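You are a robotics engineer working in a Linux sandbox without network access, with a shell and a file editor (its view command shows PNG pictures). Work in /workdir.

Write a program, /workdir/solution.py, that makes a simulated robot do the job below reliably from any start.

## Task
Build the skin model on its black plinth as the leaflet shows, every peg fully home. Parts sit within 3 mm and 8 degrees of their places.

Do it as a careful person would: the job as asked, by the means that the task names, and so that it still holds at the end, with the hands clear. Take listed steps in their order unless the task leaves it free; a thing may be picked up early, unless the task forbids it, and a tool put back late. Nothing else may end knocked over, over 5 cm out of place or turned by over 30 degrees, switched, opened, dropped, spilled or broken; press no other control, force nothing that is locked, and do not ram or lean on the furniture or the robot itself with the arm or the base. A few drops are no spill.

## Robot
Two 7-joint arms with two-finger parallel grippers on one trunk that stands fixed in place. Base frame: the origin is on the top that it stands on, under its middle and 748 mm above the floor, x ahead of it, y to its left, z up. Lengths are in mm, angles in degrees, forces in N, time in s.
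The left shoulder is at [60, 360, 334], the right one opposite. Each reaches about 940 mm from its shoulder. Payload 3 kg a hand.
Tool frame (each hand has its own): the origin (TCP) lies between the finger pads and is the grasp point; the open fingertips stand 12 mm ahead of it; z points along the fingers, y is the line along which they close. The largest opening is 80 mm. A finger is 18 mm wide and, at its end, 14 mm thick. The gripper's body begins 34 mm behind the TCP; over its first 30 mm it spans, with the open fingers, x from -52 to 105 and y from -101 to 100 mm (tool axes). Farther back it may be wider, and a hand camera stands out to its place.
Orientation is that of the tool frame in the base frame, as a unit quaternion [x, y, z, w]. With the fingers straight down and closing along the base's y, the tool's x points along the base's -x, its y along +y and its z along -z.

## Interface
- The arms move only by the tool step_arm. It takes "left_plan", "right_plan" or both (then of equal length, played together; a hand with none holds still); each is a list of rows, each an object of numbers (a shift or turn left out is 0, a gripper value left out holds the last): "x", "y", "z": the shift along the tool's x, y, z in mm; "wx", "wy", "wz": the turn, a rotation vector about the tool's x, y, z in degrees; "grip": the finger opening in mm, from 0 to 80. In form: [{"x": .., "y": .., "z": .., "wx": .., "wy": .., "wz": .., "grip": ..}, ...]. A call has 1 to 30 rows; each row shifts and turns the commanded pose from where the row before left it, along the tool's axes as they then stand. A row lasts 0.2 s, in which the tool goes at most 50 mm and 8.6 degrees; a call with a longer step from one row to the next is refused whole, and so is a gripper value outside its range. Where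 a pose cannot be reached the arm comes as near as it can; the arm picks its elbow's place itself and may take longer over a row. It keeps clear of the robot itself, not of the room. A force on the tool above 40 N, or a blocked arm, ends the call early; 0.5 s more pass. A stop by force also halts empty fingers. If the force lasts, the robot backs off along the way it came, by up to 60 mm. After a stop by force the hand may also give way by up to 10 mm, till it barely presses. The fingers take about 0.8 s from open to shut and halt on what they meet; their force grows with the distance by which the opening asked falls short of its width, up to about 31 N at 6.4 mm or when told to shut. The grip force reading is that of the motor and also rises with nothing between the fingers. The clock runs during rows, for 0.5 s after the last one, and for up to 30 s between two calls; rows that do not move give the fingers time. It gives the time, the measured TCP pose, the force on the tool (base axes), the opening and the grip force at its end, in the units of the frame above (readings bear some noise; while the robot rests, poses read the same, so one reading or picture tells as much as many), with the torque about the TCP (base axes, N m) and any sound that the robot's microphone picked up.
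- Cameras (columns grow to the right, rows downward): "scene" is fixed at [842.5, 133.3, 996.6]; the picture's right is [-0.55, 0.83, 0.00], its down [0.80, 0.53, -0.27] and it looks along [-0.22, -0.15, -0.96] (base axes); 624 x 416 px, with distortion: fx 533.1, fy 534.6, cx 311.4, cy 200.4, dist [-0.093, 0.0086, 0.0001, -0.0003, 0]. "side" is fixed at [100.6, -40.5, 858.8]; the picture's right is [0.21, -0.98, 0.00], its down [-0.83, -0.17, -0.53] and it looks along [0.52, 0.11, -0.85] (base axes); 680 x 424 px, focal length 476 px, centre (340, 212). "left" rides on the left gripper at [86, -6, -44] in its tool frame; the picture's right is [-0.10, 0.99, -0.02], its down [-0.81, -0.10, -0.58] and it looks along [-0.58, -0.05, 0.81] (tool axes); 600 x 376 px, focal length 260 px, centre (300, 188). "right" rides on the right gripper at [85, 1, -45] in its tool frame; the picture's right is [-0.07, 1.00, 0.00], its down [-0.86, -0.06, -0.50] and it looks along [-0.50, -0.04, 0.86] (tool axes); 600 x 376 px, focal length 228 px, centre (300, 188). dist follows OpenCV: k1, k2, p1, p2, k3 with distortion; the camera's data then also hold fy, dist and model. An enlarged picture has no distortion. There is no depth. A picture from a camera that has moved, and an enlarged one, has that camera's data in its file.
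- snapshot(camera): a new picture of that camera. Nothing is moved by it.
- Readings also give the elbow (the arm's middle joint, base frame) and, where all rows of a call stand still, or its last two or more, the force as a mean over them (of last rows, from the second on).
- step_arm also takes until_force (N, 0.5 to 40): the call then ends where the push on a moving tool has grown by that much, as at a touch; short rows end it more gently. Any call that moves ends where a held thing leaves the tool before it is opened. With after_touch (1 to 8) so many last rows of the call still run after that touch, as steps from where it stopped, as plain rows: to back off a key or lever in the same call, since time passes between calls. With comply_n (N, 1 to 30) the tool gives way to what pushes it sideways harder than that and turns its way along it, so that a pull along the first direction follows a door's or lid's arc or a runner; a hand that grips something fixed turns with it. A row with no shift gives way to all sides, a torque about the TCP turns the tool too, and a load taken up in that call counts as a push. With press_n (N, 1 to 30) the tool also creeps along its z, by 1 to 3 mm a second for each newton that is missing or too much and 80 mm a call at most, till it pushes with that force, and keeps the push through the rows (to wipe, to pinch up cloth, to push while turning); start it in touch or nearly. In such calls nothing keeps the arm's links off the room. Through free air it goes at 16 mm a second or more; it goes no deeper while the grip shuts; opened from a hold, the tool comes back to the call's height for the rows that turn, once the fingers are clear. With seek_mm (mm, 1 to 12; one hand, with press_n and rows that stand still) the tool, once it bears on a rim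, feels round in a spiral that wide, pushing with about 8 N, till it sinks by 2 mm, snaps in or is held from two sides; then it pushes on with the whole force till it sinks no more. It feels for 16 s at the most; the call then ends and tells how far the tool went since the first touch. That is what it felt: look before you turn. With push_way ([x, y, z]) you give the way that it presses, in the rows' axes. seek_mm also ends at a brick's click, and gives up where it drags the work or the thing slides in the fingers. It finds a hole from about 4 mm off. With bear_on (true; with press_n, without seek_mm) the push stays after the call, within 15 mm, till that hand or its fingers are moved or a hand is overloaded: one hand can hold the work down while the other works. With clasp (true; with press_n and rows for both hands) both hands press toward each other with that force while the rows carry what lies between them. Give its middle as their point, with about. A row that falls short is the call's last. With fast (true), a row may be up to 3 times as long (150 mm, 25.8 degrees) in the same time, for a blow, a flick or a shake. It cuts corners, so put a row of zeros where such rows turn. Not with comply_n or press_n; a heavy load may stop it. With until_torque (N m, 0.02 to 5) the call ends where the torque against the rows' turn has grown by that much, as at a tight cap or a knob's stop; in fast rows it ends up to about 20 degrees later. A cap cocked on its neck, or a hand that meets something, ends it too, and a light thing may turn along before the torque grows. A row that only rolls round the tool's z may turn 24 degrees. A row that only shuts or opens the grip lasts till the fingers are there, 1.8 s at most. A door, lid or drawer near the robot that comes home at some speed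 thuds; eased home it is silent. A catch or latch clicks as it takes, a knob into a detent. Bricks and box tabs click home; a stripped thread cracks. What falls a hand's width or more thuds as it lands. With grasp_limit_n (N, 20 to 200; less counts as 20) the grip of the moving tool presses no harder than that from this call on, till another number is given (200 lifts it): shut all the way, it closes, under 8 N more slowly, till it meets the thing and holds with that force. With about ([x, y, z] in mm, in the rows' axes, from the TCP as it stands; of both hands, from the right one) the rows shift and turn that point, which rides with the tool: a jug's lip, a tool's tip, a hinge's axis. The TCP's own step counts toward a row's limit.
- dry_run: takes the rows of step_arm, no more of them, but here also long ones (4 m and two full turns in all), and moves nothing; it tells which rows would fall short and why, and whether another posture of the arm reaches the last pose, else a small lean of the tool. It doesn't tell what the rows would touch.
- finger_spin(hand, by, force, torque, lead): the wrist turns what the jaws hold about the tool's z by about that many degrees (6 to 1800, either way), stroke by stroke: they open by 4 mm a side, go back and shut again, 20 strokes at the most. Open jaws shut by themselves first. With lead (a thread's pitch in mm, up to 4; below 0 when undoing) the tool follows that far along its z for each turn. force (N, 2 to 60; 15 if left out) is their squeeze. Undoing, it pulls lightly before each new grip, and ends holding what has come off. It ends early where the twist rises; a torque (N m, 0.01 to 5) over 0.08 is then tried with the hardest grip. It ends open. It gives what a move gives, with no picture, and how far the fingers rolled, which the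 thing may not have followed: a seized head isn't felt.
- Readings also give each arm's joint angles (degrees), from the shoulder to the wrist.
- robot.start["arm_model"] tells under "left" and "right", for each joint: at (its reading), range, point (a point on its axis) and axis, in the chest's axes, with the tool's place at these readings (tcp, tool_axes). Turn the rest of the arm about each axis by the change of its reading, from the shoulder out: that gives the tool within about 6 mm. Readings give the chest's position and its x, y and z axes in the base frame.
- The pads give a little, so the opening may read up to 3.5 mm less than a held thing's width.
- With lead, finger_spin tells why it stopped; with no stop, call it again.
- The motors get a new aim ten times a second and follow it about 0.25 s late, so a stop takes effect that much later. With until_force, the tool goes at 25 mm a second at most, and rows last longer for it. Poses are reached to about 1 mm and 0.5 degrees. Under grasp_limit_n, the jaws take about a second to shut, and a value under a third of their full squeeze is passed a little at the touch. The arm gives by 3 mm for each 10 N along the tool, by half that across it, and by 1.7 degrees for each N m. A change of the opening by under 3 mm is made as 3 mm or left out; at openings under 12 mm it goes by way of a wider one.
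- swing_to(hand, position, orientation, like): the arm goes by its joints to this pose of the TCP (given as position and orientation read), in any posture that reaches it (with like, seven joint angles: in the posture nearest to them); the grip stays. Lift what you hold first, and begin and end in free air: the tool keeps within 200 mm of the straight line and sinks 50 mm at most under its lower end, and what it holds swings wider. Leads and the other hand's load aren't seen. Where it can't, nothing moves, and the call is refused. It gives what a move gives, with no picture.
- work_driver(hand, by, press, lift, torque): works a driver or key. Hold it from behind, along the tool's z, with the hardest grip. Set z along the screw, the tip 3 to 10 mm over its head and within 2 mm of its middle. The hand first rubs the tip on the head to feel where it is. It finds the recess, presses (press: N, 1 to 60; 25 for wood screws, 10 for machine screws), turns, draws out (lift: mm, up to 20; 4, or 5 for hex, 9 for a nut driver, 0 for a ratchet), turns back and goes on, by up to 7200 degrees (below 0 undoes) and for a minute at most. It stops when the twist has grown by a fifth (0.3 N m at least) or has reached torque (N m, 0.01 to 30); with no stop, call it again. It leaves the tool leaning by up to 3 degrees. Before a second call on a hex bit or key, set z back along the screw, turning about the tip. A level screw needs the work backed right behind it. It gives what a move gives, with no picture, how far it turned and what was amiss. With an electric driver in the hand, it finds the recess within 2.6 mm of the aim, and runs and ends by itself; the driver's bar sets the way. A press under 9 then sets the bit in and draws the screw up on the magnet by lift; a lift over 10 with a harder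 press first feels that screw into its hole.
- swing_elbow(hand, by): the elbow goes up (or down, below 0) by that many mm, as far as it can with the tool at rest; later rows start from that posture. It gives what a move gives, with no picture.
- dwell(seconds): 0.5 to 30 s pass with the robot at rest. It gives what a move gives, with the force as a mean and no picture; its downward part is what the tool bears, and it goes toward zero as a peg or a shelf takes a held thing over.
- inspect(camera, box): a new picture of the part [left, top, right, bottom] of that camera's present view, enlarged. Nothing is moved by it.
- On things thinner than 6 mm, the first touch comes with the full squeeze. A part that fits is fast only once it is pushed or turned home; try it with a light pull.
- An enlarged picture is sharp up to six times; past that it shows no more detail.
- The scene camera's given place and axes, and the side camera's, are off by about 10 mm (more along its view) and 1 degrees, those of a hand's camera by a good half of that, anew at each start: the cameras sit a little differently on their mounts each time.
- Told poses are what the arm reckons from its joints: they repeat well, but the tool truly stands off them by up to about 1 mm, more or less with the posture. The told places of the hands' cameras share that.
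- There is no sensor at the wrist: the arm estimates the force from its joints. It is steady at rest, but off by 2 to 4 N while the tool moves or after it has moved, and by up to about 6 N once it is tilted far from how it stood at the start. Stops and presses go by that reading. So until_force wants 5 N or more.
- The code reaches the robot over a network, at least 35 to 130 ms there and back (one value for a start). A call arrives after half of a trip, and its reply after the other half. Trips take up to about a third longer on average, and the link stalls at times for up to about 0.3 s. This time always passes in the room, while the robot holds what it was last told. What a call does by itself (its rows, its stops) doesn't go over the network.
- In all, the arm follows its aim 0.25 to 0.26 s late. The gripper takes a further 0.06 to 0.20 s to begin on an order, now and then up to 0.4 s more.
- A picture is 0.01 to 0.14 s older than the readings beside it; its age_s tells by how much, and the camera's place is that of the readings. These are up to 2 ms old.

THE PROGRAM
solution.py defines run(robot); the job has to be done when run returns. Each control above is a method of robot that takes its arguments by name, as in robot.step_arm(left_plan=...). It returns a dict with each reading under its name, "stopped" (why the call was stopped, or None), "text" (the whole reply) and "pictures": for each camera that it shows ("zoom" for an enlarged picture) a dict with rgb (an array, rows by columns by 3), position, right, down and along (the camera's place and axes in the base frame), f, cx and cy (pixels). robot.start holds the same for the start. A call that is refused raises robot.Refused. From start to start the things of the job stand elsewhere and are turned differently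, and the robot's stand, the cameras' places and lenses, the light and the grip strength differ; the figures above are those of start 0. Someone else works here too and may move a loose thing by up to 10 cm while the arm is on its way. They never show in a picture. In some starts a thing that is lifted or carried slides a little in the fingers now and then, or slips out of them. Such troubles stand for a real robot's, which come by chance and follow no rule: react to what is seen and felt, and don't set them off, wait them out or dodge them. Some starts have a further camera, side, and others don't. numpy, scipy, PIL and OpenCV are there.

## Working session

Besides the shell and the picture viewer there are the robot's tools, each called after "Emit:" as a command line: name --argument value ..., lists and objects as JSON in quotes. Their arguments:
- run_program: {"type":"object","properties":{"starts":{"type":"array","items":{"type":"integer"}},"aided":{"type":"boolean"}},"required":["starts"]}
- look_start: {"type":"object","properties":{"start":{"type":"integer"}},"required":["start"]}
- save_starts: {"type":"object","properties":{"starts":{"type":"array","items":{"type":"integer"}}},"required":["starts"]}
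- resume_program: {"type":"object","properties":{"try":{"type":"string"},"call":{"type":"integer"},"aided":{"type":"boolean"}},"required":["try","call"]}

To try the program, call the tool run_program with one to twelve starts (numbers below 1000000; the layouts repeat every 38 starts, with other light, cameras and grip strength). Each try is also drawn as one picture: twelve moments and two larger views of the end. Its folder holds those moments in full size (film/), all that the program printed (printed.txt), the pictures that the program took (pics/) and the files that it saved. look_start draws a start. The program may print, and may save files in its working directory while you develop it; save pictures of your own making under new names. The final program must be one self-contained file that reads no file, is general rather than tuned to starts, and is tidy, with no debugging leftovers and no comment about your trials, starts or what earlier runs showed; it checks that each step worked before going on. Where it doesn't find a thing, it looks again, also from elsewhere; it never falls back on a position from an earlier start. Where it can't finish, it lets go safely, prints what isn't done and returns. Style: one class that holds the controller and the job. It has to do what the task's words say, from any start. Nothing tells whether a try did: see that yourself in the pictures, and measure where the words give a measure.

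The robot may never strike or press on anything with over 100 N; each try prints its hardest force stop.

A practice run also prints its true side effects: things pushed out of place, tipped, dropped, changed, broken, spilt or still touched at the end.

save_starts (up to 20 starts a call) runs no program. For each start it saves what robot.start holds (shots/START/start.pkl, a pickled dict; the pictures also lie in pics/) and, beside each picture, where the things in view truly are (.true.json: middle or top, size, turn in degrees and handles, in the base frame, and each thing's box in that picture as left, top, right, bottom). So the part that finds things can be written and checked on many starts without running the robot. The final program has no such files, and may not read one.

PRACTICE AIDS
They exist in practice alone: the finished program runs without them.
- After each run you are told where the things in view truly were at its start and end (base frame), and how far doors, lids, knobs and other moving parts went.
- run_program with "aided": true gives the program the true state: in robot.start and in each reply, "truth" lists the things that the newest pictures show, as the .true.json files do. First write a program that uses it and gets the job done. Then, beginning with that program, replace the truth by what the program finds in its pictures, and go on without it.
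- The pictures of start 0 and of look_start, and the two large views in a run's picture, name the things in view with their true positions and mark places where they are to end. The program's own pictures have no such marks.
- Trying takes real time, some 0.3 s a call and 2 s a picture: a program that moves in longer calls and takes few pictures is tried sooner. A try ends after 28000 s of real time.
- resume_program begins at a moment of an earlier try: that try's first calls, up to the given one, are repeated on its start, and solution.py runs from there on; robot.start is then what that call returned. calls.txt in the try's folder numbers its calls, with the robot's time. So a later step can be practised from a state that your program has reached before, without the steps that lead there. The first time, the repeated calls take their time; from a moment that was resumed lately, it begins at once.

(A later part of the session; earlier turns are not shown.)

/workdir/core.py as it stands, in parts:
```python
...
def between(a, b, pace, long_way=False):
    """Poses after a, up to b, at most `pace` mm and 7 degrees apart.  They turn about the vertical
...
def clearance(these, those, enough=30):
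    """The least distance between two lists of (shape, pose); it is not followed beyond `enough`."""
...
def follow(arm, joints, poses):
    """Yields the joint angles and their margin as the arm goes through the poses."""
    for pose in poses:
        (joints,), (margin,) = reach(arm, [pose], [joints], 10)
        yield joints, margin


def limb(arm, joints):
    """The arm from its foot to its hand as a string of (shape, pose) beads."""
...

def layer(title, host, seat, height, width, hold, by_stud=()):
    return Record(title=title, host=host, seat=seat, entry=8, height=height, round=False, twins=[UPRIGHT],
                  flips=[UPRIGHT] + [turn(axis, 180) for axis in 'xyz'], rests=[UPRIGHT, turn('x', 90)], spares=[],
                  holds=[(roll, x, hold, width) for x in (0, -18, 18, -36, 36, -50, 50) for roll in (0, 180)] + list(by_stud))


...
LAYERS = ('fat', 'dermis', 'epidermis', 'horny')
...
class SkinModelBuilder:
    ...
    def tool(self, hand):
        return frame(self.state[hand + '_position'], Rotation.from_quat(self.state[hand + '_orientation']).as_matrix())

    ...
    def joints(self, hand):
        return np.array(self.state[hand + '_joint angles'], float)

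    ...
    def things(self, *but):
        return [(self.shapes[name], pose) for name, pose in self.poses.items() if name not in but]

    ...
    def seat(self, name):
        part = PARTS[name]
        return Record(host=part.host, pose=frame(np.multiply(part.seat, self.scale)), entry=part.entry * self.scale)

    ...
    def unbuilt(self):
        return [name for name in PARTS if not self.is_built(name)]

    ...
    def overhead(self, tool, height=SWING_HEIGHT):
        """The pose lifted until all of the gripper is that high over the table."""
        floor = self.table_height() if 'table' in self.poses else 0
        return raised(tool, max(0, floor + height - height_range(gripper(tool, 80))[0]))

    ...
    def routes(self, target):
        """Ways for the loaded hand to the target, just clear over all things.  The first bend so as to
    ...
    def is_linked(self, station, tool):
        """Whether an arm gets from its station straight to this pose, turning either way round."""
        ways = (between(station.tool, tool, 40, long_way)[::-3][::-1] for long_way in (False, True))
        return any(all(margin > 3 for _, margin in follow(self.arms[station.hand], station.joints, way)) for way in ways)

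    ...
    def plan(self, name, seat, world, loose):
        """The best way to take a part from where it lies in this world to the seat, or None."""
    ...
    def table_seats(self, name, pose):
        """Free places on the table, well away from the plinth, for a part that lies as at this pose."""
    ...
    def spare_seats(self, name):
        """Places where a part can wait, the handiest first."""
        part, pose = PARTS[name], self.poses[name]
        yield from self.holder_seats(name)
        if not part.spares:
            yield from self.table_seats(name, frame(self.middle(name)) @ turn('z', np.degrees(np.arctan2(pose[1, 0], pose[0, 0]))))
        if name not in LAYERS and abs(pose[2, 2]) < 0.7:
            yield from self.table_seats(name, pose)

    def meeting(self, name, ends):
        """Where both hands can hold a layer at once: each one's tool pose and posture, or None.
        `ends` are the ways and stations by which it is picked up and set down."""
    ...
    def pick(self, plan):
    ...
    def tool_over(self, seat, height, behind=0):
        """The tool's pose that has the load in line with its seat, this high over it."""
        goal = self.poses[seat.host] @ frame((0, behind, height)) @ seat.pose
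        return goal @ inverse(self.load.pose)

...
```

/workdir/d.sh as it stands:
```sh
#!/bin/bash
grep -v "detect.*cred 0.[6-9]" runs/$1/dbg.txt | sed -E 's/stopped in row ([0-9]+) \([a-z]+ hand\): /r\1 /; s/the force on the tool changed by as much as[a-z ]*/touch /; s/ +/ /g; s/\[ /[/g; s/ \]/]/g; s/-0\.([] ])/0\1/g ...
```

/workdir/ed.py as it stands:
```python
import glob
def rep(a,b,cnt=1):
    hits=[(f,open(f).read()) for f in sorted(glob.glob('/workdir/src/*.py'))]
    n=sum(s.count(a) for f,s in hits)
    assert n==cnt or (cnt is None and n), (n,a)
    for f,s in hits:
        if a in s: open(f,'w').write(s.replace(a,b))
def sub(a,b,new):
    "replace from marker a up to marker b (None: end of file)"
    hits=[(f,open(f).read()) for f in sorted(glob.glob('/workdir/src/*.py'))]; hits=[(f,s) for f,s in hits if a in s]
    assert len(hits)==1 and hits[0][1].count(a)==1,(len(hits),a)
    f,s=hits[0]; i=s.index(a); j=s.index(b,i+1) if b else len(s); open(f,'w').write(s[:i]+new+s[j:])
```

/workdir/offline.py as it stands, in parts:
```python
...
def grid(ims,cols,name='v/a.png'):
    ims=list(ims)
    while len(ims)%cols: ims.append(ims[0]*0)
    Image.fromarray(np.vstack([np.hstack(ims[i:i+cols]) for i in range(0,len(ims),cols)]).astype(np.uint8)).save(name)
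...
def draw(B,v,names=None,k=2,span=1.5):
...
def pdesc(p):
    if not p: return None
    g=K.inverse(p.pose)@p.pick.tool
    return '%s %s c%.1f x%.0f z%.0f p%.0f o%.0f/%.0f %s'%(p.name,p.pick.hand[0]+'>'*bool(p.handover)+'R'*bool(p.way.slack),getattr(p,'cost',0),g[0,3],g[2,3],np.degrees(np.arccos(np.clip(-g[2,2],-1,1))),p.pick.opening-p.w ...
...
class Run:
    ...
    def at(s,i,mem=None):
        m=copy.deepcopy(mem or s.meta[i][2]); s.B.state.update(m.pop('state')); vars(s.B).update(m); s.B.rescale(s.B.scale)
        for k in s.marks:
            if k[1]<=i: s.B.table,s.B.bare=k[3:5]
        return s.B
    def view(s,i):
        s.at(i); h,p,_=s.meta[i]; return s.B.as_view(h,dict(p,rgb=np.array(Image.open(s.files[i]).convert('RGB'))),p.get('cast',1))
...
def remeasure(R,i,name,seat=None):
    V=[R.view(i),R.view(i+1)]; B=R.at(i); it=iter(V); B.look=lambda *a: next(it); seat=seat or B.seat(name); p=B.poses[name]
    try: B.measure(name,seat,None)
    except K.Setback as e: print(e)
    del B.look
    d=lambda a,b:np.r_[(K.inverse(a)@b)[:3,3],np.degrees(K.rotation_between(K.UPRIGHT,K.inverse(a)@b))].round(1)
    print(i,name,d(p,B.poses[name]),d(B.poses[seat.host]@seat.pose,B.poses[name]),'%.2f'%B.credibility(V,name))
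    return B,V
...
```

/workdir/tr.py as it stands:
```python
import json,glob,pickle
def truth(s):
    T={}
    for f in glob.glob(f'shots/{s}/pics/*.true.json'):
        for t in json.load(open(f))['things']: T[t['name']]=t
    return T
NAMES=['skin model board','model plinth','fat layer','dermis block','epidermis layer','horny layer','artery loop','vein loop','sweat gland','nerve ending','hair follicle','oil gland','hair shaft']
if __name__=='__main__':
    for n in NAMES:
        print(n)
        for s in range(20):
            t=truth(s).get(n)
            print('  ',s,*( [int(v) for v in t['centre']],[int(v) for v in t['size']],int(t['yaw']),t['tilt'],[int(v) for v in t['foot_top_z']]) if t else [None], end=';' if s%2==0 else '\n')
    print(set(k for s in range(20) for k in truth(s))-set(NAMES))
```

```bash
cd /workdir && cat > a.py <<'EOF'
from ed import *
rep('''def layer(title, host, seat, height, width, hold, by_stud=()):
''','''def layer(title, host, seat, height, width, hold, by_stud=()):
    places = (0, -18, 18, -36, 36, -50, 50) + (-70, 70) * (height < 20)
''')
rep("for x in (0, -18, 18, -36, 36, -50, 50) for roll","for x in places for roll")
rep('''            yield from self.table_seats(name, pose)
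''','''            yield from self.table_seats(name, pose)
        if name in LAYERS and name == self.unbuilt()[0]:
            yield self.seat(name)
''')
EOF
python3 a.py; cat /tmp/r.py; for s in 15 14 19; do grep -m3 -n "SETBACK" runs/018_start$s/dbg.txt | cut -c1-70; done; awk '$2>135 && $2<175' runs/018_start15/calls.txt | tr '\n' ';'
```

```text
ROUNDS=4
_run=run
def run(robot):
    if 'arm_model' not in robot.start: robot.start['arm_model']=_pickle.load(open('/workdir/runs/016_start16/start.pkl','rb'))['arm_model']
    _b=Debug.build
    def b(s): s.log('RESUMED'); _b(s)
    Debug.build=b; _run(robot)
23: 640  153 #24 SETBACK the horny layer is no longer where it was
38:1125  398 #74 SETBACK there is no room to take hold of the horny la
41:1236  476 #90 SETBACK there is no room to take hold of the horny la
19: 723  103 #20 SETBACK the horny layer slipped out of the fingers [4
84:1340  483 #105 SETBACK the hair follicle slipped out of the fingers
88:1447  536 #121 SETBACK there is no room to take hold of the hair fo
45: 967  243 #49 SETBACK the artery loop slipped out of the fingers [6
86:1452  581 #108 SETBACK the artery loop slipped out of the fingers [
62 142.2 s step_arm;63 146.1 s swing_to;64 146.2 s inspect;65 146.3 s snapshot;66 147.5 s step_arm;67 148.8 s step_arm;68 153.6 s step_arm;69 153.6 s inspect;70 155.7 s step_arm;71 158.0 s swing_to;72 159.3 s step_arm;73 161.1 s swing_to;74 161.2 s snapshot;75 163.6 s swing_to;76 163.7 s snapshot;77 166.9 s swing_to;78 166.9 s snapshot;79 169.2 s swing_to;80 169.2 s snapshot;81 170.9 s swing_to;82 170.9 s snapshot;
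```

Emit:
run_program --starts '[14,15,19,10,12,20,21,22,23]'

```text
start 14: the program ran to its end; ended at 1231 s after 851 calls; force stops 0; side effects: none; picture: runs/019_start14/film.png
truly, at the start (base frame, mm): fat layer middle [626.0, -346.0, 18.0], turned 92.0 degrees; dermis block middle [532.0, -173.0, 36.0], turned 2.0 degrees; epidermis layer middle [418.0, 28.0, 15.0], turned 106.0 degrees; horny layer middle [495.0, -69.0, 12.0], turned -95.0 degrees; artery loop middle [699.0, 253.0, 37.0], turned 142.0 degrees; vein loop middle [612.0, 387.0, 30.0], turned 123.0 degrees; sweat gland middle [725.0, 156.0, 36.0], turned 69.0 degrees; nerve ending middle [513.0, 261.0, 31.0], turned 18.0 degrees; hair follicle middle [496.0, 411.0, 33.0], turned 83.0 degrees; oil gland middle [424.0, 377.0, 3.0], turned 107.0 degrees; hair shaft middle [461.0, 219.0, 48.0], turned 36.0 degrees; model plinth middle [591.0, 34.0, 16.0], turned 86.0 degrees; skin model board middle [554.0, 36.0, 17.0], turned 86.0 degrees; red lead middle [546.0, 543.0, -1.0]; red plug middle [449.0, 619.0, 3.0], turned 34.0 degrees; red plug middle [576.0, 660.0, 3.0], turned -163.0 degrees
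truly, at the end (base frame, mm): fat layer middle [591.0, 33.0, 38.0], turned 87.0 degrees; dermis block middle [577.0, 34.0, 79.0], turned 86.0 degrees; epidermis layer middle [577.0, 34.0, 114.0], turned 86.0 degrees; horny layer middle [574.0, -4.0, 126.0], turned 87.0 degrees; artery loop middle [599.0, -56.0, 69.0], turned 86.0 degrees; vein loop middle [601.0, -10.0, 69.0], turned 87.0 degrees; sweat gland middle [607.0, 84.0, 75.0], turned 53.0 degrees; nerve ending middle [610.0, 124.0, 63.0], turned 40.0 degrees; hair follicle middle [604.0, 40.0, 72.0], turned -18.0 degrees; oil gland middle [604.0, 40.0, 87.0], turned 17.0 degrees; hair shaft middle [604.0, 40.0, 125.0], turned -113.0 degrees; yellow plug middle [383.0, -521.0, 3.0], turned 115.0 degrees; black plug middle [341.0, -528.0, 3.0], turned -15.0 degrees; yellow plug middle [444.0, -613.0, 3.0], turned 168.0 degrees; black plug middle [312.0, -540.0, 3.0], turned 9.0 degrees; red plug middle [449.0, 619.0, 3.0], turned 34.0 degrees
truly, parts that move: teal mailer left front ear turns from 90 (shut) to 0 (open) degrees: -0 at the start, -0 to -0 on the way, -0 at the end; teal mailer front wall turns from 90 (shut) to 0 (open) degrees: 0 at the start, 0 to 0 on the way, 0 at the end
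Looking again, as the hair follicle slipped out of the fingers.
Looking again, as the hair shaft does not show where it should be.
Looking again, as the dermis block slipped out of the fingers.
The skin model is built.

start 15: the program ran to its end; ended at 869 s after 612 calls; force stops 0; side effects: none; picture: runs/019_start15/film.png
truly, at the start (base frame, mm): fat layer middle [484.0, -335.0, 13.0], turned 10.0 degrees; dermis block middle [492.0, -227.0, 31.0], turned -1.0 degrees; epidermis layer middle [379.0, 36.0, 10.0], turned -104.0 degrees; horny layer middle [451.0, 19.0, 7.0], turned -96.0 degrees; artery loop middle [541.0, 205.0, 32.0], turned -59.0 degrees; vein loop middle [619.0, 237.0, 32.0], turned 84.0 degrees; sweat gland middle [679.0, 97.0, 31.0], turned 132.0 degrees; nerve ending middle [453.0, 148.0, 26.0], turned 137.0 degrees; hair follicle middle [520.0, 372.0, 28.0], turned 147.0 degrees; oil gland middle [370.0, 290.0, -2.0], turned 149.0 degrees; hair shaft middle [435.0, 188.0, 44.0], turned 36.0 degrees; red lead middle [436.0, 522.0, -5.0]; model plinth middle [542.0, -4.0, 11.0], turned 86.0 degrees; blue lead middle [343.0, 506.0, -5.0]; skin model board middle [505.0, -2.0, 12.0], turned 86.0 degrees; blue plug middle [389.0, 608.0, -2.0], turned -175.0 degrees
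truly, at the end (base frame, mm): fat layer middle [542.0, -5.0, 32.0], turned 86.0 degrees; dermis block middle [528.0, -4.0, 73.0], turned 86.0 degrees; epidermis layer middle [528.0, -4.0, 108.0], turned 86.0 degrees; horny layer middle [525.0, -41.0, 120.0], turned 86.0 degrees; artery loop middle [549.0, -93.0, 63.0], turned -94.0 degrees; vein loop middle [552.0, -47.0, 63.0], turned 87.0 degrees; sweat gland middle [558.0, 45.0, 69.0], turned 130.0 degrees; nerve ending middle [561.0, 85.0, 58.0], turned 146.0 degrees; hair follicle middle [555.0, 1.0, 67.0], turned 77.0 degrees; oil gland middle [555.0, 2.0, 81.0], turned 55.0 degrees; hair shaft middle [556.0, 1.0, 119.0], turned 41.0 degrees; yellow lead middle [414.0, -533.0, -5.0]; red lead middle [436.0, 522.0, -5.0]; blue plug middle [389.0, 608.0, -2.0], turned -175.0 degrees; yellow plug middle [346.0, -613.0, -2.0], turned -28.0 degrees; blue lead middle [343.0, 506.0, -5.0]
Looking again, as the dermis block slipped out of the fingers.
The skin model is built.

start 19: the program ran to its end; ended at 1120 s after 778 calls; force stops 0; side effects: none; picture: runs/019_start19/film.png
truly, at the start (base frame, mm): fat layer middle [480.0, -330.0, 24.0], turned 88.0 degrees; dermis block middle [501.0, -172.0, 40.0], turned -9.0 degrees; epidermis layer middle [439.0, 22.0, 19.0], turned 85.0 degrees; horny layer middle [492.0, 29.0, 16.0], turned -94.0 degrees; artery loop middle [727.0, 243.0, 34.0], turned 148.0 degrees; vein loop middle [583.0, 385.0, 34.0], turned -166.0 degrees; sweat gland middle [607.0, 205.0, 48.0], turned 57.0 degrees; nerve ending middle [666.0, 120.0, 36.0], turned -64.0 degrees; hair follicle middle [525.0, 376.0, 38.0], turned 130.0 degrees; oil gland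 middle [654.0, 332.0, 7.0], turned -85.0 degrees; hair shaft middle [472.0, 209.0, 54.0], turned 83.0 degrees; red lead middle [491.0, 534.0, 3.0]; model plinth middle [574.0, 3.0, 20.0], turned 83.0 degrees; skin model board middle [536.0, 8.0, 21.0], turned 83.0 degrees; blue lead middle [408.0, 569.0, 3.0]; skin model leaflet middle [228.0, 80.0, 133.0], turned 85.0 degrees
truly, at the end (base frame, mm): fat layer middle [574.0, 3.0, 42.0], turned 84.0 degrees; dermis block middle [560.0, 4.0, 85.0], turned 83.0 degrees; epidermis layer middle [561.0, 5.0, 121.0], turned 83.0 degrees; horny layer middle [556.0, -33.0, 133.0], turned 83.0 degrees; artery loop middle [577.0, -89.0, 74.0], turned 84.0 degrees; vein loop middle [583.0, -41.0, 74.0], turned 84.0 degrees; sweat gland middle [593.0, 55.0, 81.0], turned 23.0 degrees; nerve ending middle [598.0, 96.0, 69.0], turned -77.0 degrees; hair follicle middle [589.0, 9.0, 78.0], turned -58.0 degrees; oil gland middle [589.0, 9.0, 93.0], turned -55.0 degrees; hair shaft middle [589.0, 9.0, 132.0], turned 83.0 degrees; yellow lead middle [395.0, -517.0, 3.0]; blue lead middle [408.0, 569.0, 3.0]; yellow plug middle [337.0, -606.0, 7.0], turned -20.0 degrees; yellow plug middle [382.0, -643.0, 7.0], turned -177.0 degrees; black lead middle [315.0, -521.0, 3.0]
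Looking again, as the left hand met something on its way.
Looking again, as there is no way to carry the hair follicle.
Looking again, as the oil gland slipped out of the fingers.
Looking again, as the horny layer is no longer where it was.
The skin model is built.

start 10: the program ran to its end; ended at 882 s after 617 calls; force stops 0; side effects: none; picture: runs/019_start10/film.png
truly, at the start (base frame, mm): fat layer middle [535.0, -223.0, 16.0], turned 32.0 degrees; dermis block middle [500.0, -119.0, 31.0], turned 8.0 degrees; epidermis layer middle [302.0, 245.0, 3.0], turned -86.0 degrees; horny layer middle [436.0, 134.0, 7.0], turned 106.0 degrees; artery loop middle [589.0, 222.0, 32.0], turned -81.0 degrees; vein loop middle [575.0, 381.0, 32.0], turned -66.0 degrees; sweat gland middle [650.0, 146.0, 31.0], turned -134.0 degrees; nerve ending middle [479.0, 313.0, 27.0], turned -151.0 degrees; hair follicle middle [430.0, 463.0, 28.0], turned -170.0 degrees; oil gland middle [336.0, 471.0, -1.0], turned -54.0 degrees; hair shaft middle [392.0, 256.0, 44.0], turned 97.0 degrees; model plinth middle [534.0, 87.0, 11.0], turned 97.0 degrees; skin model board middle [497.0, 83.0, 12.0], turned 97.0 degrees; skin model leaflet middle [189.0, 64.0, 125.0], turned 97.0 degrees; red lead middle [331.0, 584.0, -5.0]; red plug middle [340.0, 692.0, -1.0], turned -49.0 degrees
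truly, at the end (base frame, mm): fat layer middle [534.0, 87.0, 33.0], turned 97.0 degrees; dermis block middle [520.0, 85.0, 73.0], turned 97.0 degrees; epidermis layer middle [521.0, 85.0, 109.0], turned 97.0 degrees; horny layer middle [525.0, 48.0, 120.0], turned 97.0 degrees; artery loop middle [558.0, 1.0, 64.0], turned -83.0 degrees; vein loop middle [552.0, 47.0, 64.0], turned -83.0 degrees; sweat gland middle [541.0, 139.0, 70.0], turned -133.0 degrees; nerve ending middle [536.0, 178.0, 58.0], turned -169.0 degrees; hair follicle middle [546.0, 96.0, 67.0], turned 111.0 degrees; oil gland middle [545.0, 97.0, 82.0], turned -156.0 degrees; hair shaft middle [546.0, 96.0, 119.0], turned 68.0 degrees; black plug middle [343.0, -549.0, -1.0], turned -13.0 degrees; black plug middle [460.0, -529.0, -1.0], turned 11.0 degrees; yellow plug middle [466.0, -603.0, -1.0], turned -159.0 degrees; red lead middle [331.0, 584.0, -5.0]; black lead middle [389.0, -439.0, -4.0]
Looking again, as there is no way to carry the epidermis layer.
The skin model is built.

start 12: the program ran to its end; ended at 1303 s after 802 calls; force stops 1, the hardest at 40 N; side effects: none; picture: runs/019_start12/film.png
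truly, at the start (base frame, mm): fat layer middle [558.0, -442.0, 15.0], turned 35.0 degrees; dermis block middle [520.0, -296.0, 31.0], turned -12.0 degrees; epidermis layer middle [374.0, -91.0, 3.0], turned 90.0 degrees; horny layer middle [480.0, -123.0, 7.0], turned 75.0 degrees; artery loop middle [630.0, 116.0, 33.0], turned 18.0 degrees; vein loop middle [628.0, 260.0, 25.0], turned -152.0 degrees; sweat gland middle [584.0, 72.0, 39.0], turned 121.0 degrees; nerve ending middle [713.0, 106.0, 19.0], turned 6.0 degrees; hair follicle middle [427.0, 189.0, 36.0], turned 133.0 degrees; oil gland middle [559.0, 243.0, -2.0], turned 82.0 degrees; hair shaft middle [471.0, 86.0, 45.0], turned 86.0 degrees; model plinth middle [581.0, -114.0, 11.0], turned 86.0 degrees; skin model board middle [543.0, -111.0, 12.0], turned 86.0 degrees; skin model leaflet middle [227.0, -97.0, 124.0], turned 86.0 degrees; red lead middle [493.0, 434.0, -6.0]
truly, at the end (base frame, mm): fat layer middle [581.0, -114.0, 33.0], turned 86.0 degrees; dermis block middle [567.0, -113.0, 76.0], turned 86.0 degrees; epidermis layer middle [568.0, -113.0, 112.0], turned 86.0 degrees; horny layer middle [565.0, -151.0, 124.0], turned 86.0 degrees; artery loop middle [588.0, -206.0, 65.0], turned 86.0 degrees; vein loop middle [591.0, -157.0, 65.0], turned 86.0 degrees; sweat gland middle [598.0, -62.0, 72.0], turned 105.0 degrees; nerve ending middle [601.0, -21.0, 60.0], turned -18.0 degrees; hair follicle middle [595.0, -107.0, 69.0], turned 65.0 degrees; oil gland middle [595.0, -107.0, 84.0], turned 105.0 degrees; hair shaft middle [595.0, -107.0, 123.0], turned 46.0 degrees; blue plug middle [414.0, 546.0, -2.0], turned -165.0 degrees; blue plug middle [342.0, 531.0, -2.0], turned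 -171.0 degrees; yellow lead middle [409.0, -582.0, -6.0]; red plug middle [471.0, 551.0, -2.0], turned -16.0 degrees; blue lead middle [381.0, 434.0, -6.0]
Looking again, as the epidermis layer slipped out of the fingers.
Looking again, as the epidermis layer slipped out of the fingers.
Looking again, as the left hand met something on its way.
The skin model is built.

start 20: the program ran to its end; ended at 724 s after 542 calls; force stops 0; side effects: none; picture: runs/019_start20/film.png
truly, at the start (base frame, mm): fat layer middle [517.0, -265.0, 16.0], turned 5.0 degrees; dermis block middle [667.0, -132.0, 31.0], turned -92.0 degrees; epidermis layer middle [448.0, 18.0, 10.0], turned 93.0 degrees; horny layer middle [509.0, 27.0, 7.0], turned -97.0 degrees; artery loop middle [664.0, 162.0, 32.0], turned 49.0 degrees; vein loop middle [492.0, 305.0, 32.0], turned 174.0 degrees; sweat gland middle [687.0, 124.0, 39.0], turned -30.0 degrees; nerve ending middle [669.0, 238.0, 6.0], turned 90.0 degrees; hair follicle middle [606.0, 372.0, 28.0], turned -118.0 degrees; oil gland middle [568.0, 292.0, 6.0], turned -135.0 degrees; hair shaft middle [464.0, 188.0, 45.0], turned 92.0 degrees; model plinth middle [593.0, 5.0, 11.0], turned 92.0 degrees; skin model board middle [556.0, 3.0, 12.0], turned 92.0 degrees; red lead middle [435.0, 517.0, -5.0]; blue lead middle [365.0, 528.0, -5.0]; skin model leaflet middle [264.0, 93.0, 124.0], turned 84.0 degrees
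truly, at the end (base frame, mm): fat layer middle [594.0, 5.0, 33.0], turned 92.0 degrees; dermis block middle [580.0, 4.0, 74.0], turned 92.0 degrees; epidermis layer middle [580.0, 4.0, 110.0], turned 92.0 degrees; horny layer middle [582.0, -34.0, 122.0], turned 92.0 degrees; artery loop middle [610.0, -84.0, 64.0], turned 92.0 degrees; vein loop middle [609.0, -37.0, 64.0], turned 92.0 degrees; sweat gland middle [605.0, 57.0, 71.0], turned -41.0 degrees; nerve ending middle [604.0, 97.0, 59.0], turned -169.0 degrees; hair follicle middle [607.0, 13.0, 68.0], turned -168.0 degrees; oil gland middle [607.0, 13.0, 83.0], turned 135.0 degrees; hair shaft middle [606.0, 13.0, 121.0], turned 123.0 degrees; black lead middle [395.0, -553.0, -5.0]; blue lead middle [365.0, 528.0, -5.0]; red lead middle [435.0, 517.0, -5.0]; red plug middle [406.0, 621.0, -2.0], turned -13.0 degrees; red plug middle [450.0, 622.0, -2.0], turned -25.0 degrees
truly, parts that move: teal mailer left inner wall turns from 90 (shut) to 0 (open) degrees: 0 at the start, 0 to 0 on the way, 0 at the end; teal mailer left front ear turns from 90 (shut) to 0 (open) degrees: -0 at the start, -0 to -0 on the way, -0 at the end
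The skin model is built.

start 21: the program ran to its end; ended at 883 s after 636 calls; force stops 0; side effects: none; picture: runs/019_start21/film.png
truly, at the start (base frame, mm): fat layer middle [548.0, -284.0, 19.0], turned -168.0 degrees; dermis block middle [506.0, -198.0, 34.0], turned 176.0 degrees; epidermis layer middle [378.0, -7.0, 13.0], turned 105.0 degrees; horny layer middle [456.0, -14.0, 10.0], turned 110.0 degrees; artery loop middle [650.0, -19.0, 35.0], turned -103.0 degrees; vein loop middle [554.0, 368.0, 28.0], turned -154.0 degrees; sweat gland middle [543.0, 252.0, 42.0], turned 87.0 degrees; nerve ending middle [627.0, 208.0, 30.0], turned -19.0 degrees; hair follicle middle [475.0, 251.0, 39.0], turned 59.0 degrees; oil gland middle [410.0, 293.0, 9.0], turned 31.0 degrees; hair shaft middle [441.0, 188.0, 48.0], turned 32.0 degrees; red lead middle [436.0, 518.0, -2.0]; model plinth middle [555.0, -5.0, 14.0], turned 87.0 degrees; skin model board middle [518.0, -3.0, 15.0], turned 87.0 degrees; blue lead middle [290.0, 529.0, -2.0]; blue plug middle [374.0, 591.0, 1.0], turned 146.0 degrees
truly, at the end (base frame, mm): fat layer middle [556.0, -5.0, 36.0], turned 87.0 degrees; dermis block middle [542.0, -4.0, 77.0], turned 87.0 degrees; epidermis layer middle [542.0, -4.0, 113.0], turned 87.0 degrees; horny layer middle [541.0, -41.0, 125.0], turned 87.0 degrees; artery loop middle [565.0, -95.0, 67.0], turned -92.0 degrees; vein loop middle [567.0, -48.0, 67.0], turned 88.0 degrees; sweat gland middle [571.0, 46.0, 74.0], turned 80.0 degrees; nerve ending middle [573.0, 87.0, 62.0], turned -41.0 degrees; hair follicle middle [570.0, 2.0, 71.0], turned 34.0 degrees; oil gland middle [569.0, 1.0, 86.0], turned -33.0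 degrees; hair shaft middle [569.0, 2.0, 124.0], turned 25.0 degrees; yellow plug middle [369.0, -593.0, 1.0], turned 157.0 degrees; blue plug middle [374.0, 591.0, 1.0], turned 146.0 degrees; red lead middle [436.0, 518.0, -2.0]; red plug middle [418.0, 624.0, 1.0], turned -52.0 degrees; yellow lead middle [466.0, -518.0, -2.0]
truly, parts that move: teal mailer front wall turns from 90 (shut) to 0 (open) degrees: 0 at the start, 0 to 0 on the way, 0 at the end; teal mailer right front ear turns from 90 (shut) to 0 (open) degrees: -0 at the start, -0 to -0 on the way, -0 at the end
Looking again, as the epidermis layer slipped out of the fingers.
The skin model is built.

start 22: the program ran to its end; ended at 994 s after 654 calls; force stops 0; side effects: none; picture: runs/019_start22/film.png
truly, at the start (base frame, mm): fat layer middle [601.0, -267.0, 20.0], turned 142.0 degrees; dermis block middle [527.0, -152.0, 37.0], turned -19.0 degrees; epidermis layer middle [404.0, 45.0, 15.0], turned 93.0 degrees; horny layer middle [332.0, 119.0, 4.0], turned -83.0 degrees; artery loop middle [622.0, 170.0, 38.0], turned 29.0 degrees; vein loop middle [603.0, 401.0, 30.0], turned 147.0 degrees; sweat gland middle [650.0, 234.0, 37.0], turned 166.0 degrees; nerve ending middle [525.0, 240.0, 32.0], turned -73.0 degrees; hair follicle middle [329.0, 330.0, 34.0], turned 108.0 degrees; oil gland middle [525.0, 358.0, 11.0], turned -63.0 degrees; hair shaft middle [405.0, 238.0, 51.0], turned 95.0 degrees; model plinth middle [545.0, 57.0, 16.0], turned 95.0 degrees; skin model board middle [507.0, 54.0, 17.0], turned 95.0 degrees; red lead middle [360.0, 561.0, -1.0]; blue lead middle [276.0, 577.0, -1.0]; skin model leaflet middle [206.0, -48.0, 129.0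], turned 95.0 degrees
truly, at the end (base frame, mm): fat layer middle [545.0, 57.0, 38.0], turned 95.0 degrees; dermis block middle [531.0, 55.0, 81.0], turned 95.0 degrees; epidermis layer middle [531.0, 56.0, 117.0], turned 95.0 degrees; horny layer middle [535.0, 18.0, 129.0], turned 95.0 degrees; artery loop middle [566.0, -33.0, 71.0], turned 95.0 degrees; vein loop middle [562.0, 15.0, 71.0], turned 95.0 degrees; sweat gland middle [554.0, 111.0, 77.0], turned 155.0 degrees; nerve ending middle [551.0, 151.0, 65.0], turned -82.0 degrees; hair follicle middle [558.0, 66.0, 74.0], turned 0.0 degrees; oil gland middle [558.0, 65.0, 89.0], turned -123.0 degrees; hair shaft middle [559.0, 65.0, 128.0], turned 45.0 degrees; black plug middle [363.0, -560.0, 3.0], turned -55.0 degrees; red lead middle [360.0, 561.0, -1.0]; yellow lead middle [420.0, -497.0, -1.0]; black plug middle [328.0, -566.0, 3.0], turned -15.0 degrees; yellow plug middle [444.0, -619.0, 3.0], turned -144.0 degrees
The skin model is built.

start 23: the program ran to its end; ended at 701 s after 530 calls; force stops 0; side effects: none; picture: runs/019_start23/film.png
truly, at the start (base frame, mm): fat layer middle [546.0, -410.0, 15.0], turned 153.0 degrees; dermis block middle [527.0, -259.0, 31.0], turned -4.0 degrees; epidermis layer middle [396.0, 21.0, 10.0], turned 88.0 degrees; horny layer middle [448.0, -83.0, 7.0], turned -97.0 degrees; artery loop middle [640.0, 188.0, 32.0], turned 24.0 degrees; vein loop middle [645.0, 77.0, 32.0], turned -166.0 degrees; sweat gland middle [464.0, 77.0, 39.0], turned 68.0 degrees; nerve ending middle [667.0, 13.0, 19.0], turned -14.0 degrees; hair follicle middle [639.0, 250.0, 28.0], turned 155.0 degrees; oil gland middle [471.0,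 211.0, 5.0], turned -116.0 degrees; model plinth middle [553.0, -81.0, 11.0], turned 89.0 degrees; red lead middle [418.0, 438.0, -6.0]; blue lead middle [365.0, 428.0, -5.0]; skin model board middle [515.0, -81.0, 12.0], turned 89.0 degrees
truly, at the end (base frame, mm): fat layer middle [554.0, -81.0, 33.0], turned 89.0 degrees; dermis block middle [540.0, -81.0, 75.0], turned 89.0 degrees; epidermis layer middle [540.0, -81.0, 112.0], turned 89.0 degrees; horny layer middle [539.0, -119.0, 124.0], turned 89.0 degrees; artery loop middle [566.0, -172.0, 65.0], turned -91.0 degrees; vein loop middle [567.0, -124.0, 65.0], turned -91.0 degrees; sweat gland middle [568.0, -29.0, 71.0], turned 34.0 degrees; nerve ending middle [569.0, 13.0, 59.0], turned -13.0 degrees; hair follicle middle [568.0, -74.0, 68.0], turned 99.0 degrees; oil gland middle [567.0, -74.0, 84.0], turned 133.0 degrees; hair shaft middle [568.0, -74.0, 123.0], turned 169.0 degrees; red plug middle [397.0, 544.0, -3.0], turned -58.0 degrees; blue plug middle [365.0, 537.0, -3.0], turned 166.0 degrees; red plug middle [441.0, 543.0, -3.0], turned -56.0 degrees; blue plug middle [309.0, 503.0, -3.0], turned -145.0 degrees; black lead middle [340.0, -608.0, -6.0]
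The skin model is built.
```

```bash
cd /workdir && cp -r src /tmp/src_run19; tail -qn1 runs/019_*/dbg.txt | tr '\n' ';'; echo; grep -h -A3 PUSH runs/019_*/dbg.txt | cut -c11-130; echo == 14; ./d.sh 019_start14 | grep -B9 -A5 "does not show"; echo == 19; ./d.sh 019_start19 | uniq -c | cut -c7- | grep -B6 -A5 "met something\|no way"; echo == 10; ./d.sh 019_start10 | uniq -c | cut -c7- | grep -B6 -A5 "no way"; echo == 12; ./d.sh 019_start12 | grep -B6 -A5 "met something\|its limit"
```

```text
1840  882 #194 end 445 MB 251 cpu;2415 1302 #255 end 474 MB 358 cpu;2419 1231 #280 end 448 MB 325 cpu;1768  869 #194 end 434 MB 208 cpu;2182 1120 #257 end 477 MB 285 cpu;1701  723 #169 end 448 MB 201 cpu;1872  882 #201 end 450 MB 220 cpu;2110  994 #217 end 469 MB 353 cpu;1584  701 #169 end 445 MB 167 cpu;
#196 PUSH epidermis left [458.4 179.9  12.3] [ 0. -0. -1.] [-35.2  39.6   0. ]
#197 survey
#213    still nerve True 0.47
#213    still follicle True 0.49

#101 PUSH follicle left [520.2 234.3  35.7] [-0.4 -0.2 -0.9] [-48.4  85.2   0. ]
#102 survey
#118    still follicle False 0.12
#118    detect follicle [516.4 266.   18. ] up 0.16 cred 0.70

#16 PUSH horny left [358.3  40.3  22.2] [-0.4 -0.1 -0.9] [-32.3 123.9   0. ]
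#17    stop left stopped in row 18 (left hand): the force on the tool changed by as much as  [343.4 101.3  22.7] [1.3 1.
#17 survey
#33    still horny False 0.63

#33 PUSH horny right [355.   53.1  16.8] [-0.4 -0.1 -0.9] [-32.  123.9   0. ]
#34 survey
#50    still horny False 0.03
#50    detect horny [289.5 262.3   3.9] up 1.00 cred 0.90
== 14
#162 watch [540.5 -210.8 257.9] gap 4.8
#164 meas [-.4 .1 0 0 0 0] seat [0 .3 34.8 -.2 -.4 .1] .98
#164 feel None
#164 stop left r18 touch [606.1 39.3 148] [0 .2 -.3]
#166 meas [.6 0 .9 .1 -.6 0] seat [-.1 .7 2.7 1.1 -.1 .2] .57
#168 meas [-.3 .2 -.7 0 0 1.3] seat [.1 -.3 41 .4 -.5 1.5] .97
#169 watch [736.9 -183.5 257.1] gap 4.8
#171 meas [.2 -.2 .3 0 .3 0] seat [1.2 .4 33.7 -.1 .1 0] .92
#171 feel None
#173 SETBACK the hair shaft does not show where it should be
#173 meas [-3.6 .6 -.5 .7 6.5 .1] seat [-6.2 1.7 -10.7 2.9 6.7 .3] .29
#173 SETBACK the left hand fell short of its aim [606 40 138] [400 -540 330]
#173 survey
#189 still follicle True .27
#189 still oil True .42
== 19
1 #89 close [-.4 .1 .1 .2 .5 .4] .82
1 #91 close [-.4 .2 .8 0 .2 .2] .78
1 #92 grasp 10.7 11.6 ev .70 162
1 #92 watch [769.4 -176 186.6] gap 10.1
1 #94 meas [-9.3 1.5 3.6 .6 5.8 .2] seat [-9.7 2.2 32.7 .7 6 .3] .39
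1 #94 stop left r2 touch [587.6 6.6 131.8] [1 .7 -.1]
1 #94 SETBACK the left hand met something on its way [588 7 132] [770 -176 187]
1 #94 stop left r3 touch [528.2 374.6 79] [-.1 -.1 -.3]
1 #94 survey
1 #110 still artery True .42
1 #110 still nerve True .45
1 #110 still follicle False .04
--
1 #110 PLAN follicle->fat l c8.5 x-13 z64 p45 o28/28 [493.2 389.7 9.7]
1 #111 close [-.3 .2 .1 0 .3 .1] .87
1 #113 close [.4 .1 .1 -.1 -.9 .2] .86
1 #113 stop left r9 touch [472.4 409 14.9] [.1 -1.5 .1]
1 #114 grasp 10.7 11.6 ev .80 127
0 #114 route refused
1 #114 SETBACK there is no way to carry the hair follicle
1 #114 stop left r11 touch [472.9 408.2 15.8] [-1.1 -1.5 .9]
1 #114 survey
1 #130 still artery True .43
1 #130 still nerve True .45
1 #130 still follicle False .84
== 10
1 #16 PLAN epidermis->table l c13.2 x-9 z28 p12 o23/23 [302 245.2 3.4]
1 #17 close [0 .3 -.1 .9 .1 0] .94
1 #19 close [0 -.1 -.1 -.4 0 0] .94
1 #19 stop left r7 touch [302.5 254.6 20.9] [.2 -.1 1.1]
1 #20 grasp 5.9 7.2 ev .84 204
0 #20 route refused
1 #20 SETBACK there is no way to carry the epidermis layer
0 #20 route refused
1 #20 SETBACK there is no way to carry the epidermis layer
0 #20 route refused
1 #20 SETBACK there is no way to carry the epidermis layer
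0 #20 route refused
1 #20 SETBACK there is no way to carry the epidermis layer
0 #20 route refused
1 #20 SETBACK there is no way to carry the epidermis layer
0 #20 route refused
1 #20 SETBACK there is no way to carry the epidermis layer
1 #20 stop left r1 touch [302.1 254.9 22] [-.6 .9 -1.4]
1 #20 survey
1 #36 surveyed; missing [] next 'fat'
1 #36 PLAN epidermis->table r c6.1 x-9 z27 p0 o23/23 [302.2 245.1 3.5]
1 #37 close [-.5 0 -.2 1.1 0 0] .91
== 12
#20 SETBACK the epidermis layer slipped out of the fingers [419 -71 61] [400 -540 330]
#20 survey
#36 surveyed; missing [] next 'fat'
#36 PLAN epidermis->table r c7.0 x-10 z29 p12 o23/23 [386.6 -85.4 8]
#37 close [.5 .5 .1 -.1 .2 .1] .93
#39 close [-.1 .5 -1 .2 .1 0] .80
#39 stop right r6 the force on the tool passed its limit at 40 [383.4 -93.9 25.6] [0 .1 .4]
#40 grasp 6.2 7.5 ev .83 194
#40 stop right r15 touch [447.7 317.2 21.6] [.6 .2 -.5]
#41 close [-1.2 -.7 -.4 1.6 .3 0] .86
#41 PLAN horny->table l c1.2 x-0 z17 p0 o43/43 [480 -123.2 7.1]
#42 close [.3 .2 -.1 -.1 .3 -.1] .92
--
#174 PLAN epidermis->table r>R c0.0 x-46 z3 p144 o47/43 [478.7 187.6 9.3]
#175 close [.4 -.3 .1 -.4 .1 0] .90
#177 close [-.1 .1 0 .6 0 0] .95
#178 grasp 29.7 30.6 ev .94 129
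#180 meas [.1 -.5 -.3 -2.8 .6 .1] seat [13.4 -123.3 278 -129 3.6 -1.6] .88
#180 stop left r8 touch [479.9 196.8 248.4] [-1.8 2.5 -1.7]
#180 SETBACK the left hand met something on its way [480 197 248] [480 166 265]
#180 route refused
#180 route refused
#180 route refused
#180 route refused
#180 route refused
```

```bash
cd /workdir && ./d.sh 019_start14 | sed -n '/PLAN follicle/,/#162/p' | tail -32; ./d.sh 019_start12 | sed -n '/#180 SETBACK the left/,$p' | uniq | grep -v close | head -24; cat > a.py <<'EOF'
from offline import *
ims=[]
R=Run('019_start19'); B,V=remeasure(R,92,'follicle'); ims+=[cv2.resize(draw(B,v,['follicle'],k=1),(600,376)) for v in V]
R=Run('019_start12'); V=[R.view(178),R.view(179)]; B=R.B; ims+=[cv2.resize(draw(B,v,['epidermis'],k=1),(600,376)) for v in V]
R=Run('019_start14'); B,V=remeasure(R,164,'hair'); ims+=[cv2.resize(draw(B,v,['hair','follicle','oil'],k=1),(600,376)) for v in V]
grid(ims,2)
EOF
python3 a.py
```

```text
#124 meas [.9 .5 -.8 -.3 1.7 .1] seat [.5 .8 28.5 -.3 1.9 -.1] .82
#126 meas [.1 0 -.2 0 0 -.3] seat [.4 .1 17.5 0 -.4 -.3] .80
#126 stop left r11 touch [597.3 38.3 100.2] [.6 1.2 -.3]
#128 meas [.5 -.4 .4 -.1 -.3 0] seat [.4 -.2 .2 -.1 -.2 .2] .73
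#130 meas [.1 0 1.4 -.1 0 0] seat [.5 -.2 1.6 -.2 -.2 .2] .78
#130 PLAN oil->follicle l c1.4 x-0 z14 p0 o39/39 [425.2 377.5 3]
#131 close [.1 -.1 .1 .4 -.9 -.2] .65
#133 close [.2 -.2 -.2 .3 -.8 -.1] .74
#134 grasp 22.2 23.3 ev .84 124
#134 watch [736.1 -182.6 239.9] gap 22.2
#136 meas [-1.3 -.1 -.9 0 0 0] seat [-.2 -.8 44.2 -.1 .2 -.3] .84
#138 meas [-.1 .3 0 .2 -.1 0] seat [-.2 .2 34.2 .2 -.1 -.3] .83
#138 stop left r5 touch [604.3 39.5 122] [-.3 0 -.8]
#140 meas [.3 -.1 .3 -.5 0 0] seat [.7 0 27.5 -.7 .4 -.3] .86
#142 meas [-.1 -.1 -.2 .1 -.1 0] seat [.2 -.8 42.1 -.7 .2 -.4] .85
#143 watch [476.3 -187 209.2] gap 22.2
#145 meas [0 .2 0 .7 .5 0] seat [.1 .4 34.5 1 -.2 .1] .74
#145 feel None
#145 stop left r17 touch [604.6 39.5 94.7] [.4 -1.1 .5]
#147 meas [.1 .1 .4 -.4 -.6 .1] seat [.1 -.2 1.1 -.5 -.8 .2] .82
#149 meas [-.1 0 -.1 .4 -.3 .1] seat [.6 -.2 1.2 -.1 -.2 .3] .77
#149 PLAN hair->follicle l c0.2 x0 z67 p0 o21/21 [461.6 219.6 48.7]
#150 close [.6 .1 0 -.1 -.2 .1] .92
#152 close [0 0 -.1 0 0 0] .91
#153 grasp 4.8 4.7 ev .90 61
#153 watch [737.8 -183.3 263.2] gap 4.8
#155 meas [-1 -.3 -.1 -.1 .2 -.7] seat [-1 -.4 45.7 .1 .1 -.9] .97
#157 meas [0 .1 -.2 .1 .1 0] seat [-.4 .3 33.8 0 .3 0] .92
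#157 stop left r20 touch [606.1 40.2 148] [-.3 -.7 -.9]
#159 meas [.2 -.4 .3 -.2 -.3 -1.1] seat [-.3 .1 2 -.1 .6 -1.2] .52
#161 meas [.1 .3 -.4 .1 .1 0] seat [0 0 41.2 -.2 0 -1.2] .97
#162 watch [540.5 -210.8 257.9] gap 4.8
#180 SETBACK the left hand met something on its way [480 197 248] [480 166 265]
#180 route refused
#180 SETBACK there is no way to carry the epidermis layer
#180 stop right r4 the arm was blocked (hand on something outsi [481.1 168 147] [-.4 -4.2 .4]
#180 survey
#196 still vein True .49
#196 still follicle True .49
#196 still oil True .50
#196 still epidermis False .04
#196 surveyed; missing [] next 'epidermis'
#196 PUSH epidermis left [458.4 179.9 12.3] [0 0 -1] [-35.2 39.6 0]
#197 survey
#213 still nerve True .47
#213 still follicle True .49
#213 still oil True .45
#213 still epidermis False .03
#213 surveyed; missing [] next 'epidermis'
#213 PLAN epidermis->dermis l>R c0.0 x46 z8 p91 o32/43 [408.8 235.6 4.6]
#217 grasp 15.4 15.6 ev .70 105
#219 meas [.5 -.5 1.4 -.7 .2 .1] seat [308.6 67.8 159.1 82.1 -43.4 -43.4] .86
#219 grasp 26.5 26.8 ev .86 275
#219 watch [700.7 -36.5 259.7] gap 26.5
#221 meas [-.5 .4 -1.7 .2 0 .2] seat [1 35.6 28.3 0 0 0] .88
#223 meas [.2 -.4 0 -.6 0 0] seat [-.2 -.2 13.8 -.6 .1 0] .92
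92 follicle [-9.3  1.5  3.6  0.6  5.8  0.2] [   9.7   -2.2   32.7    9.4   -1.1 -179.5] 0.39
164 hair [ 0.6 -0.   0.9  0.1 -0.6  0. ] [   0.3   -0.7    2.7   -0.    -1.5 -164.8] 0.57
```

View /workdir/v/a.png

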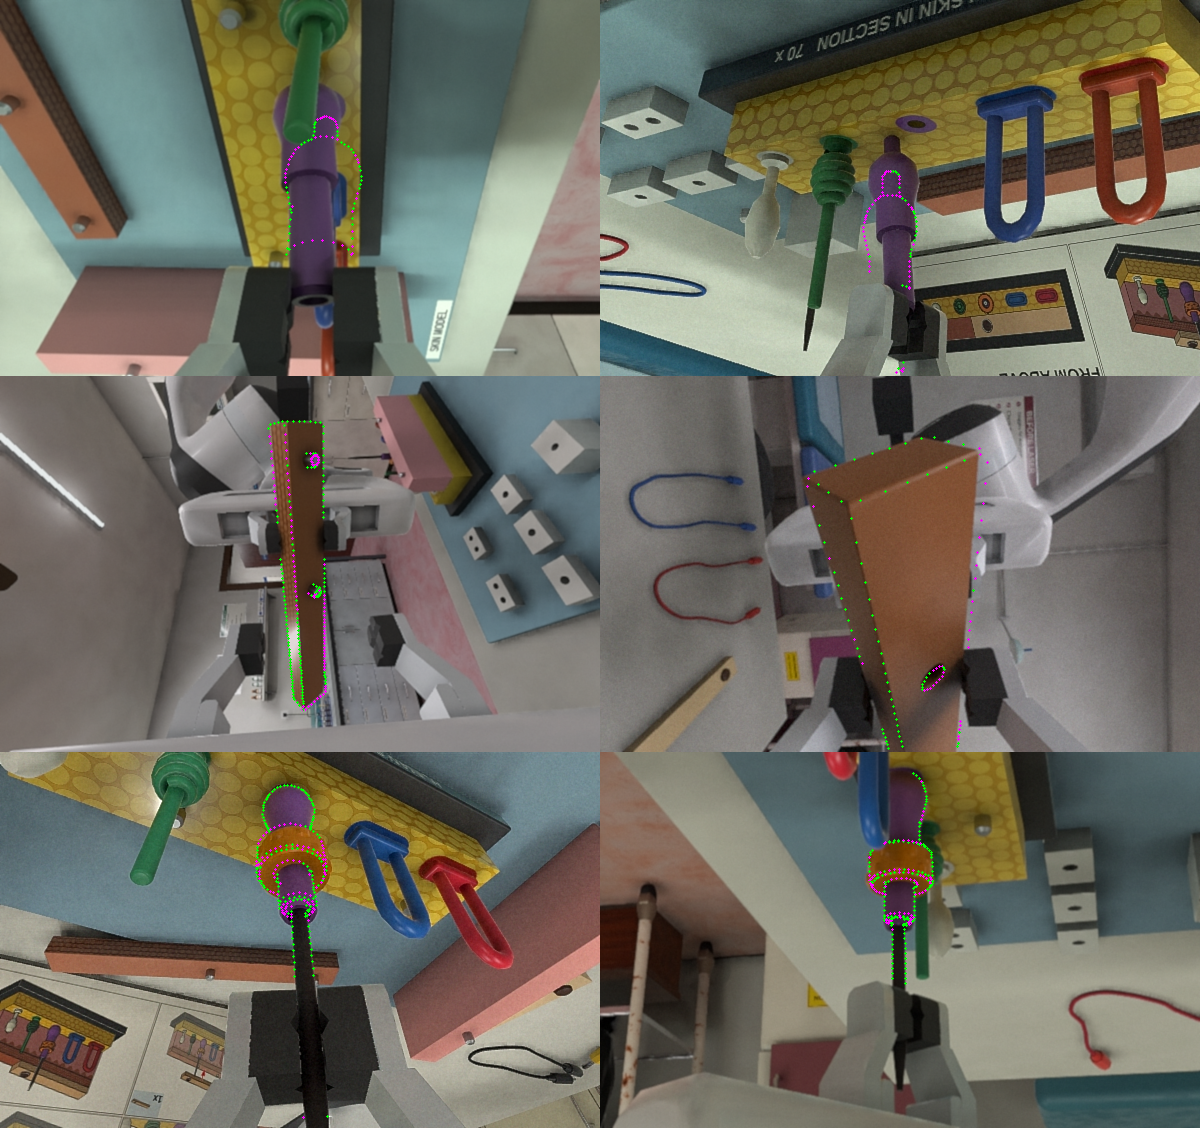

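```bash
cd /workdir && grep -h "still.*True" runs/01[89]*/dbg.txt | awk '{print $NF, $(NF-2)}' | sort -n | head -12 | tr '\n' ';'; echo; ./d.sh 019_start19 | sed -n '/#130 still foll/,$p' | grep "PLAN\|SETB" | head -3; cat > a.py <<'EOF'
from offline import *
for d,i,j,n in (('019_start19',110,113,'follicle'),('018_start18',53,56,'vein')):
    R=Run(d); m=[m for m in R.marks if m[1]==i][0]; B=R.at(i,m[2]); p=B.plan(n,B.seat(n),B.poses,[]); print(pdesc(p),B.is_linked(p.pick,p.place.tool),p.pick.joints.round(),p.place.joints.round(),p.pick.tool[:3,2],p.place.tool[:3,2])
    B=R.at(j); h=p.pick.hand; print(B.joints(h))
    B.load=K.Record(name=n,hand=h,pose=K.inverse(B.tool(h))@B.poses[n]); arm=B.arms[h]
    for r in B.routes(B.tool_over(p.seat,30)):
        f=list(K.follow(arm,B.joints(h),[*r,*K.between(r[-1],B.overhead(r[-1]),40)])); k=next((k for k,(q,mg) in enumerate(f) if mg<2),None)
        print(len(r),k,f[k][0].round() if k is not None else '',round(min(K.clearance(K.limb(arm,q)[K.WRIST],B.things(),0) for q,_ in f)))
EOF
python3 a.py; grep -c dry_run runs/019_start19/calls.txt
```

```text
0.24 hair;0.27 follicle;0.34 hair;0.37 hair;0.39 oil;0.40 follicle;0.41 oil;0.42 artery;0.42 oil;0.42 oil;0.43 artery;0.43 artery;
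#130 PLAN follicle->fat l c9.2 x13 z64 p70 o28/28 [496.2 391.7 9.7]
#142 PLAN oil->follicle l c0.9 x0 z14 p0 o40/40 [654.2 332.3 7.1]
#146 SETBACK the oil gland slipped out of the fingers [537 56 126] [400 -540 330]
follicle l c8.5 x-13 z64 p45 o16/16  True [-24.  25.   5. 147. 111.  46.   9.] [ 79.  44. -36. 129.  29. -19.  21.] [ 0.57 -0.53 -0.63] [ 0.7  -0.08 -0.71]
[-14.2  25.5  -4.  146.8 111.9  48.7  11. ]
28 26 [ 46.  22. -14. 123. -91.  16. 119.] 0
28 27 [  36.   24.   -4.  120. -104.   18.  119.] 0
28 27 [  36.   24.   -4.  120. -104.   18.  119.] 0
28 26 [ 40.  22.  -9. 123. -92.  17. 119.] 0
28 27 [  37.   24.   -6.  120. -104.   17.  119.] 0
35 2 [-10.  16.   1. 153. 131.  36.  13.] 0
35 2 [-10.  17.   1. 150. 130.  36.  15.] 0
35 2 [-10.  18.   1. 148. 129.  35.  16.] 0
35 2 [-10.  17.   1. 152. 130.  36.  14.] 0
35 2 [ -9.  19.   1. 146. 129.  34.  17.] 0
vein l c9.5 x0 z50 p70 o16/16  True [ -16.   29.   10.  135.   62.   20. -134.] [  67.   40.  -24.  114. -113.   43.  -20.] [ 0.16 -0.37 -0.92] [ 0.94  0.06 -0.34]
[-18.8  32.1   1.3 131.4  81.   49.6  23. ]
29 12 [ 43.  19. -24. 144.  45.  15. 119.] 0
29 11 [ 47.  14. -31. 139.  36.  21. 119.] 0
29 10 [ 23.  22. -10. 130.  39.  19. 117.] 0
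29 12 [ 55.  18. -32. 144.  47.  16. 119.] 0
29 10 [ 25.  27. -15. 119.  37.  25. 119.] 0
45 44 [  24.   77.   10.   27.   15.  114. -145.] 0
45 44 [  24.   77.   11.   27.   14.  114. -145.] 0
45 44 [  24.   77.   11.   27.   14.  114. -145.] 0
45 44 [  24.   77.   11.   27.   14.  114. -145.] 0
45 44 [  24.   77.   11.   27.   14.  114. -145.] 0
16
```

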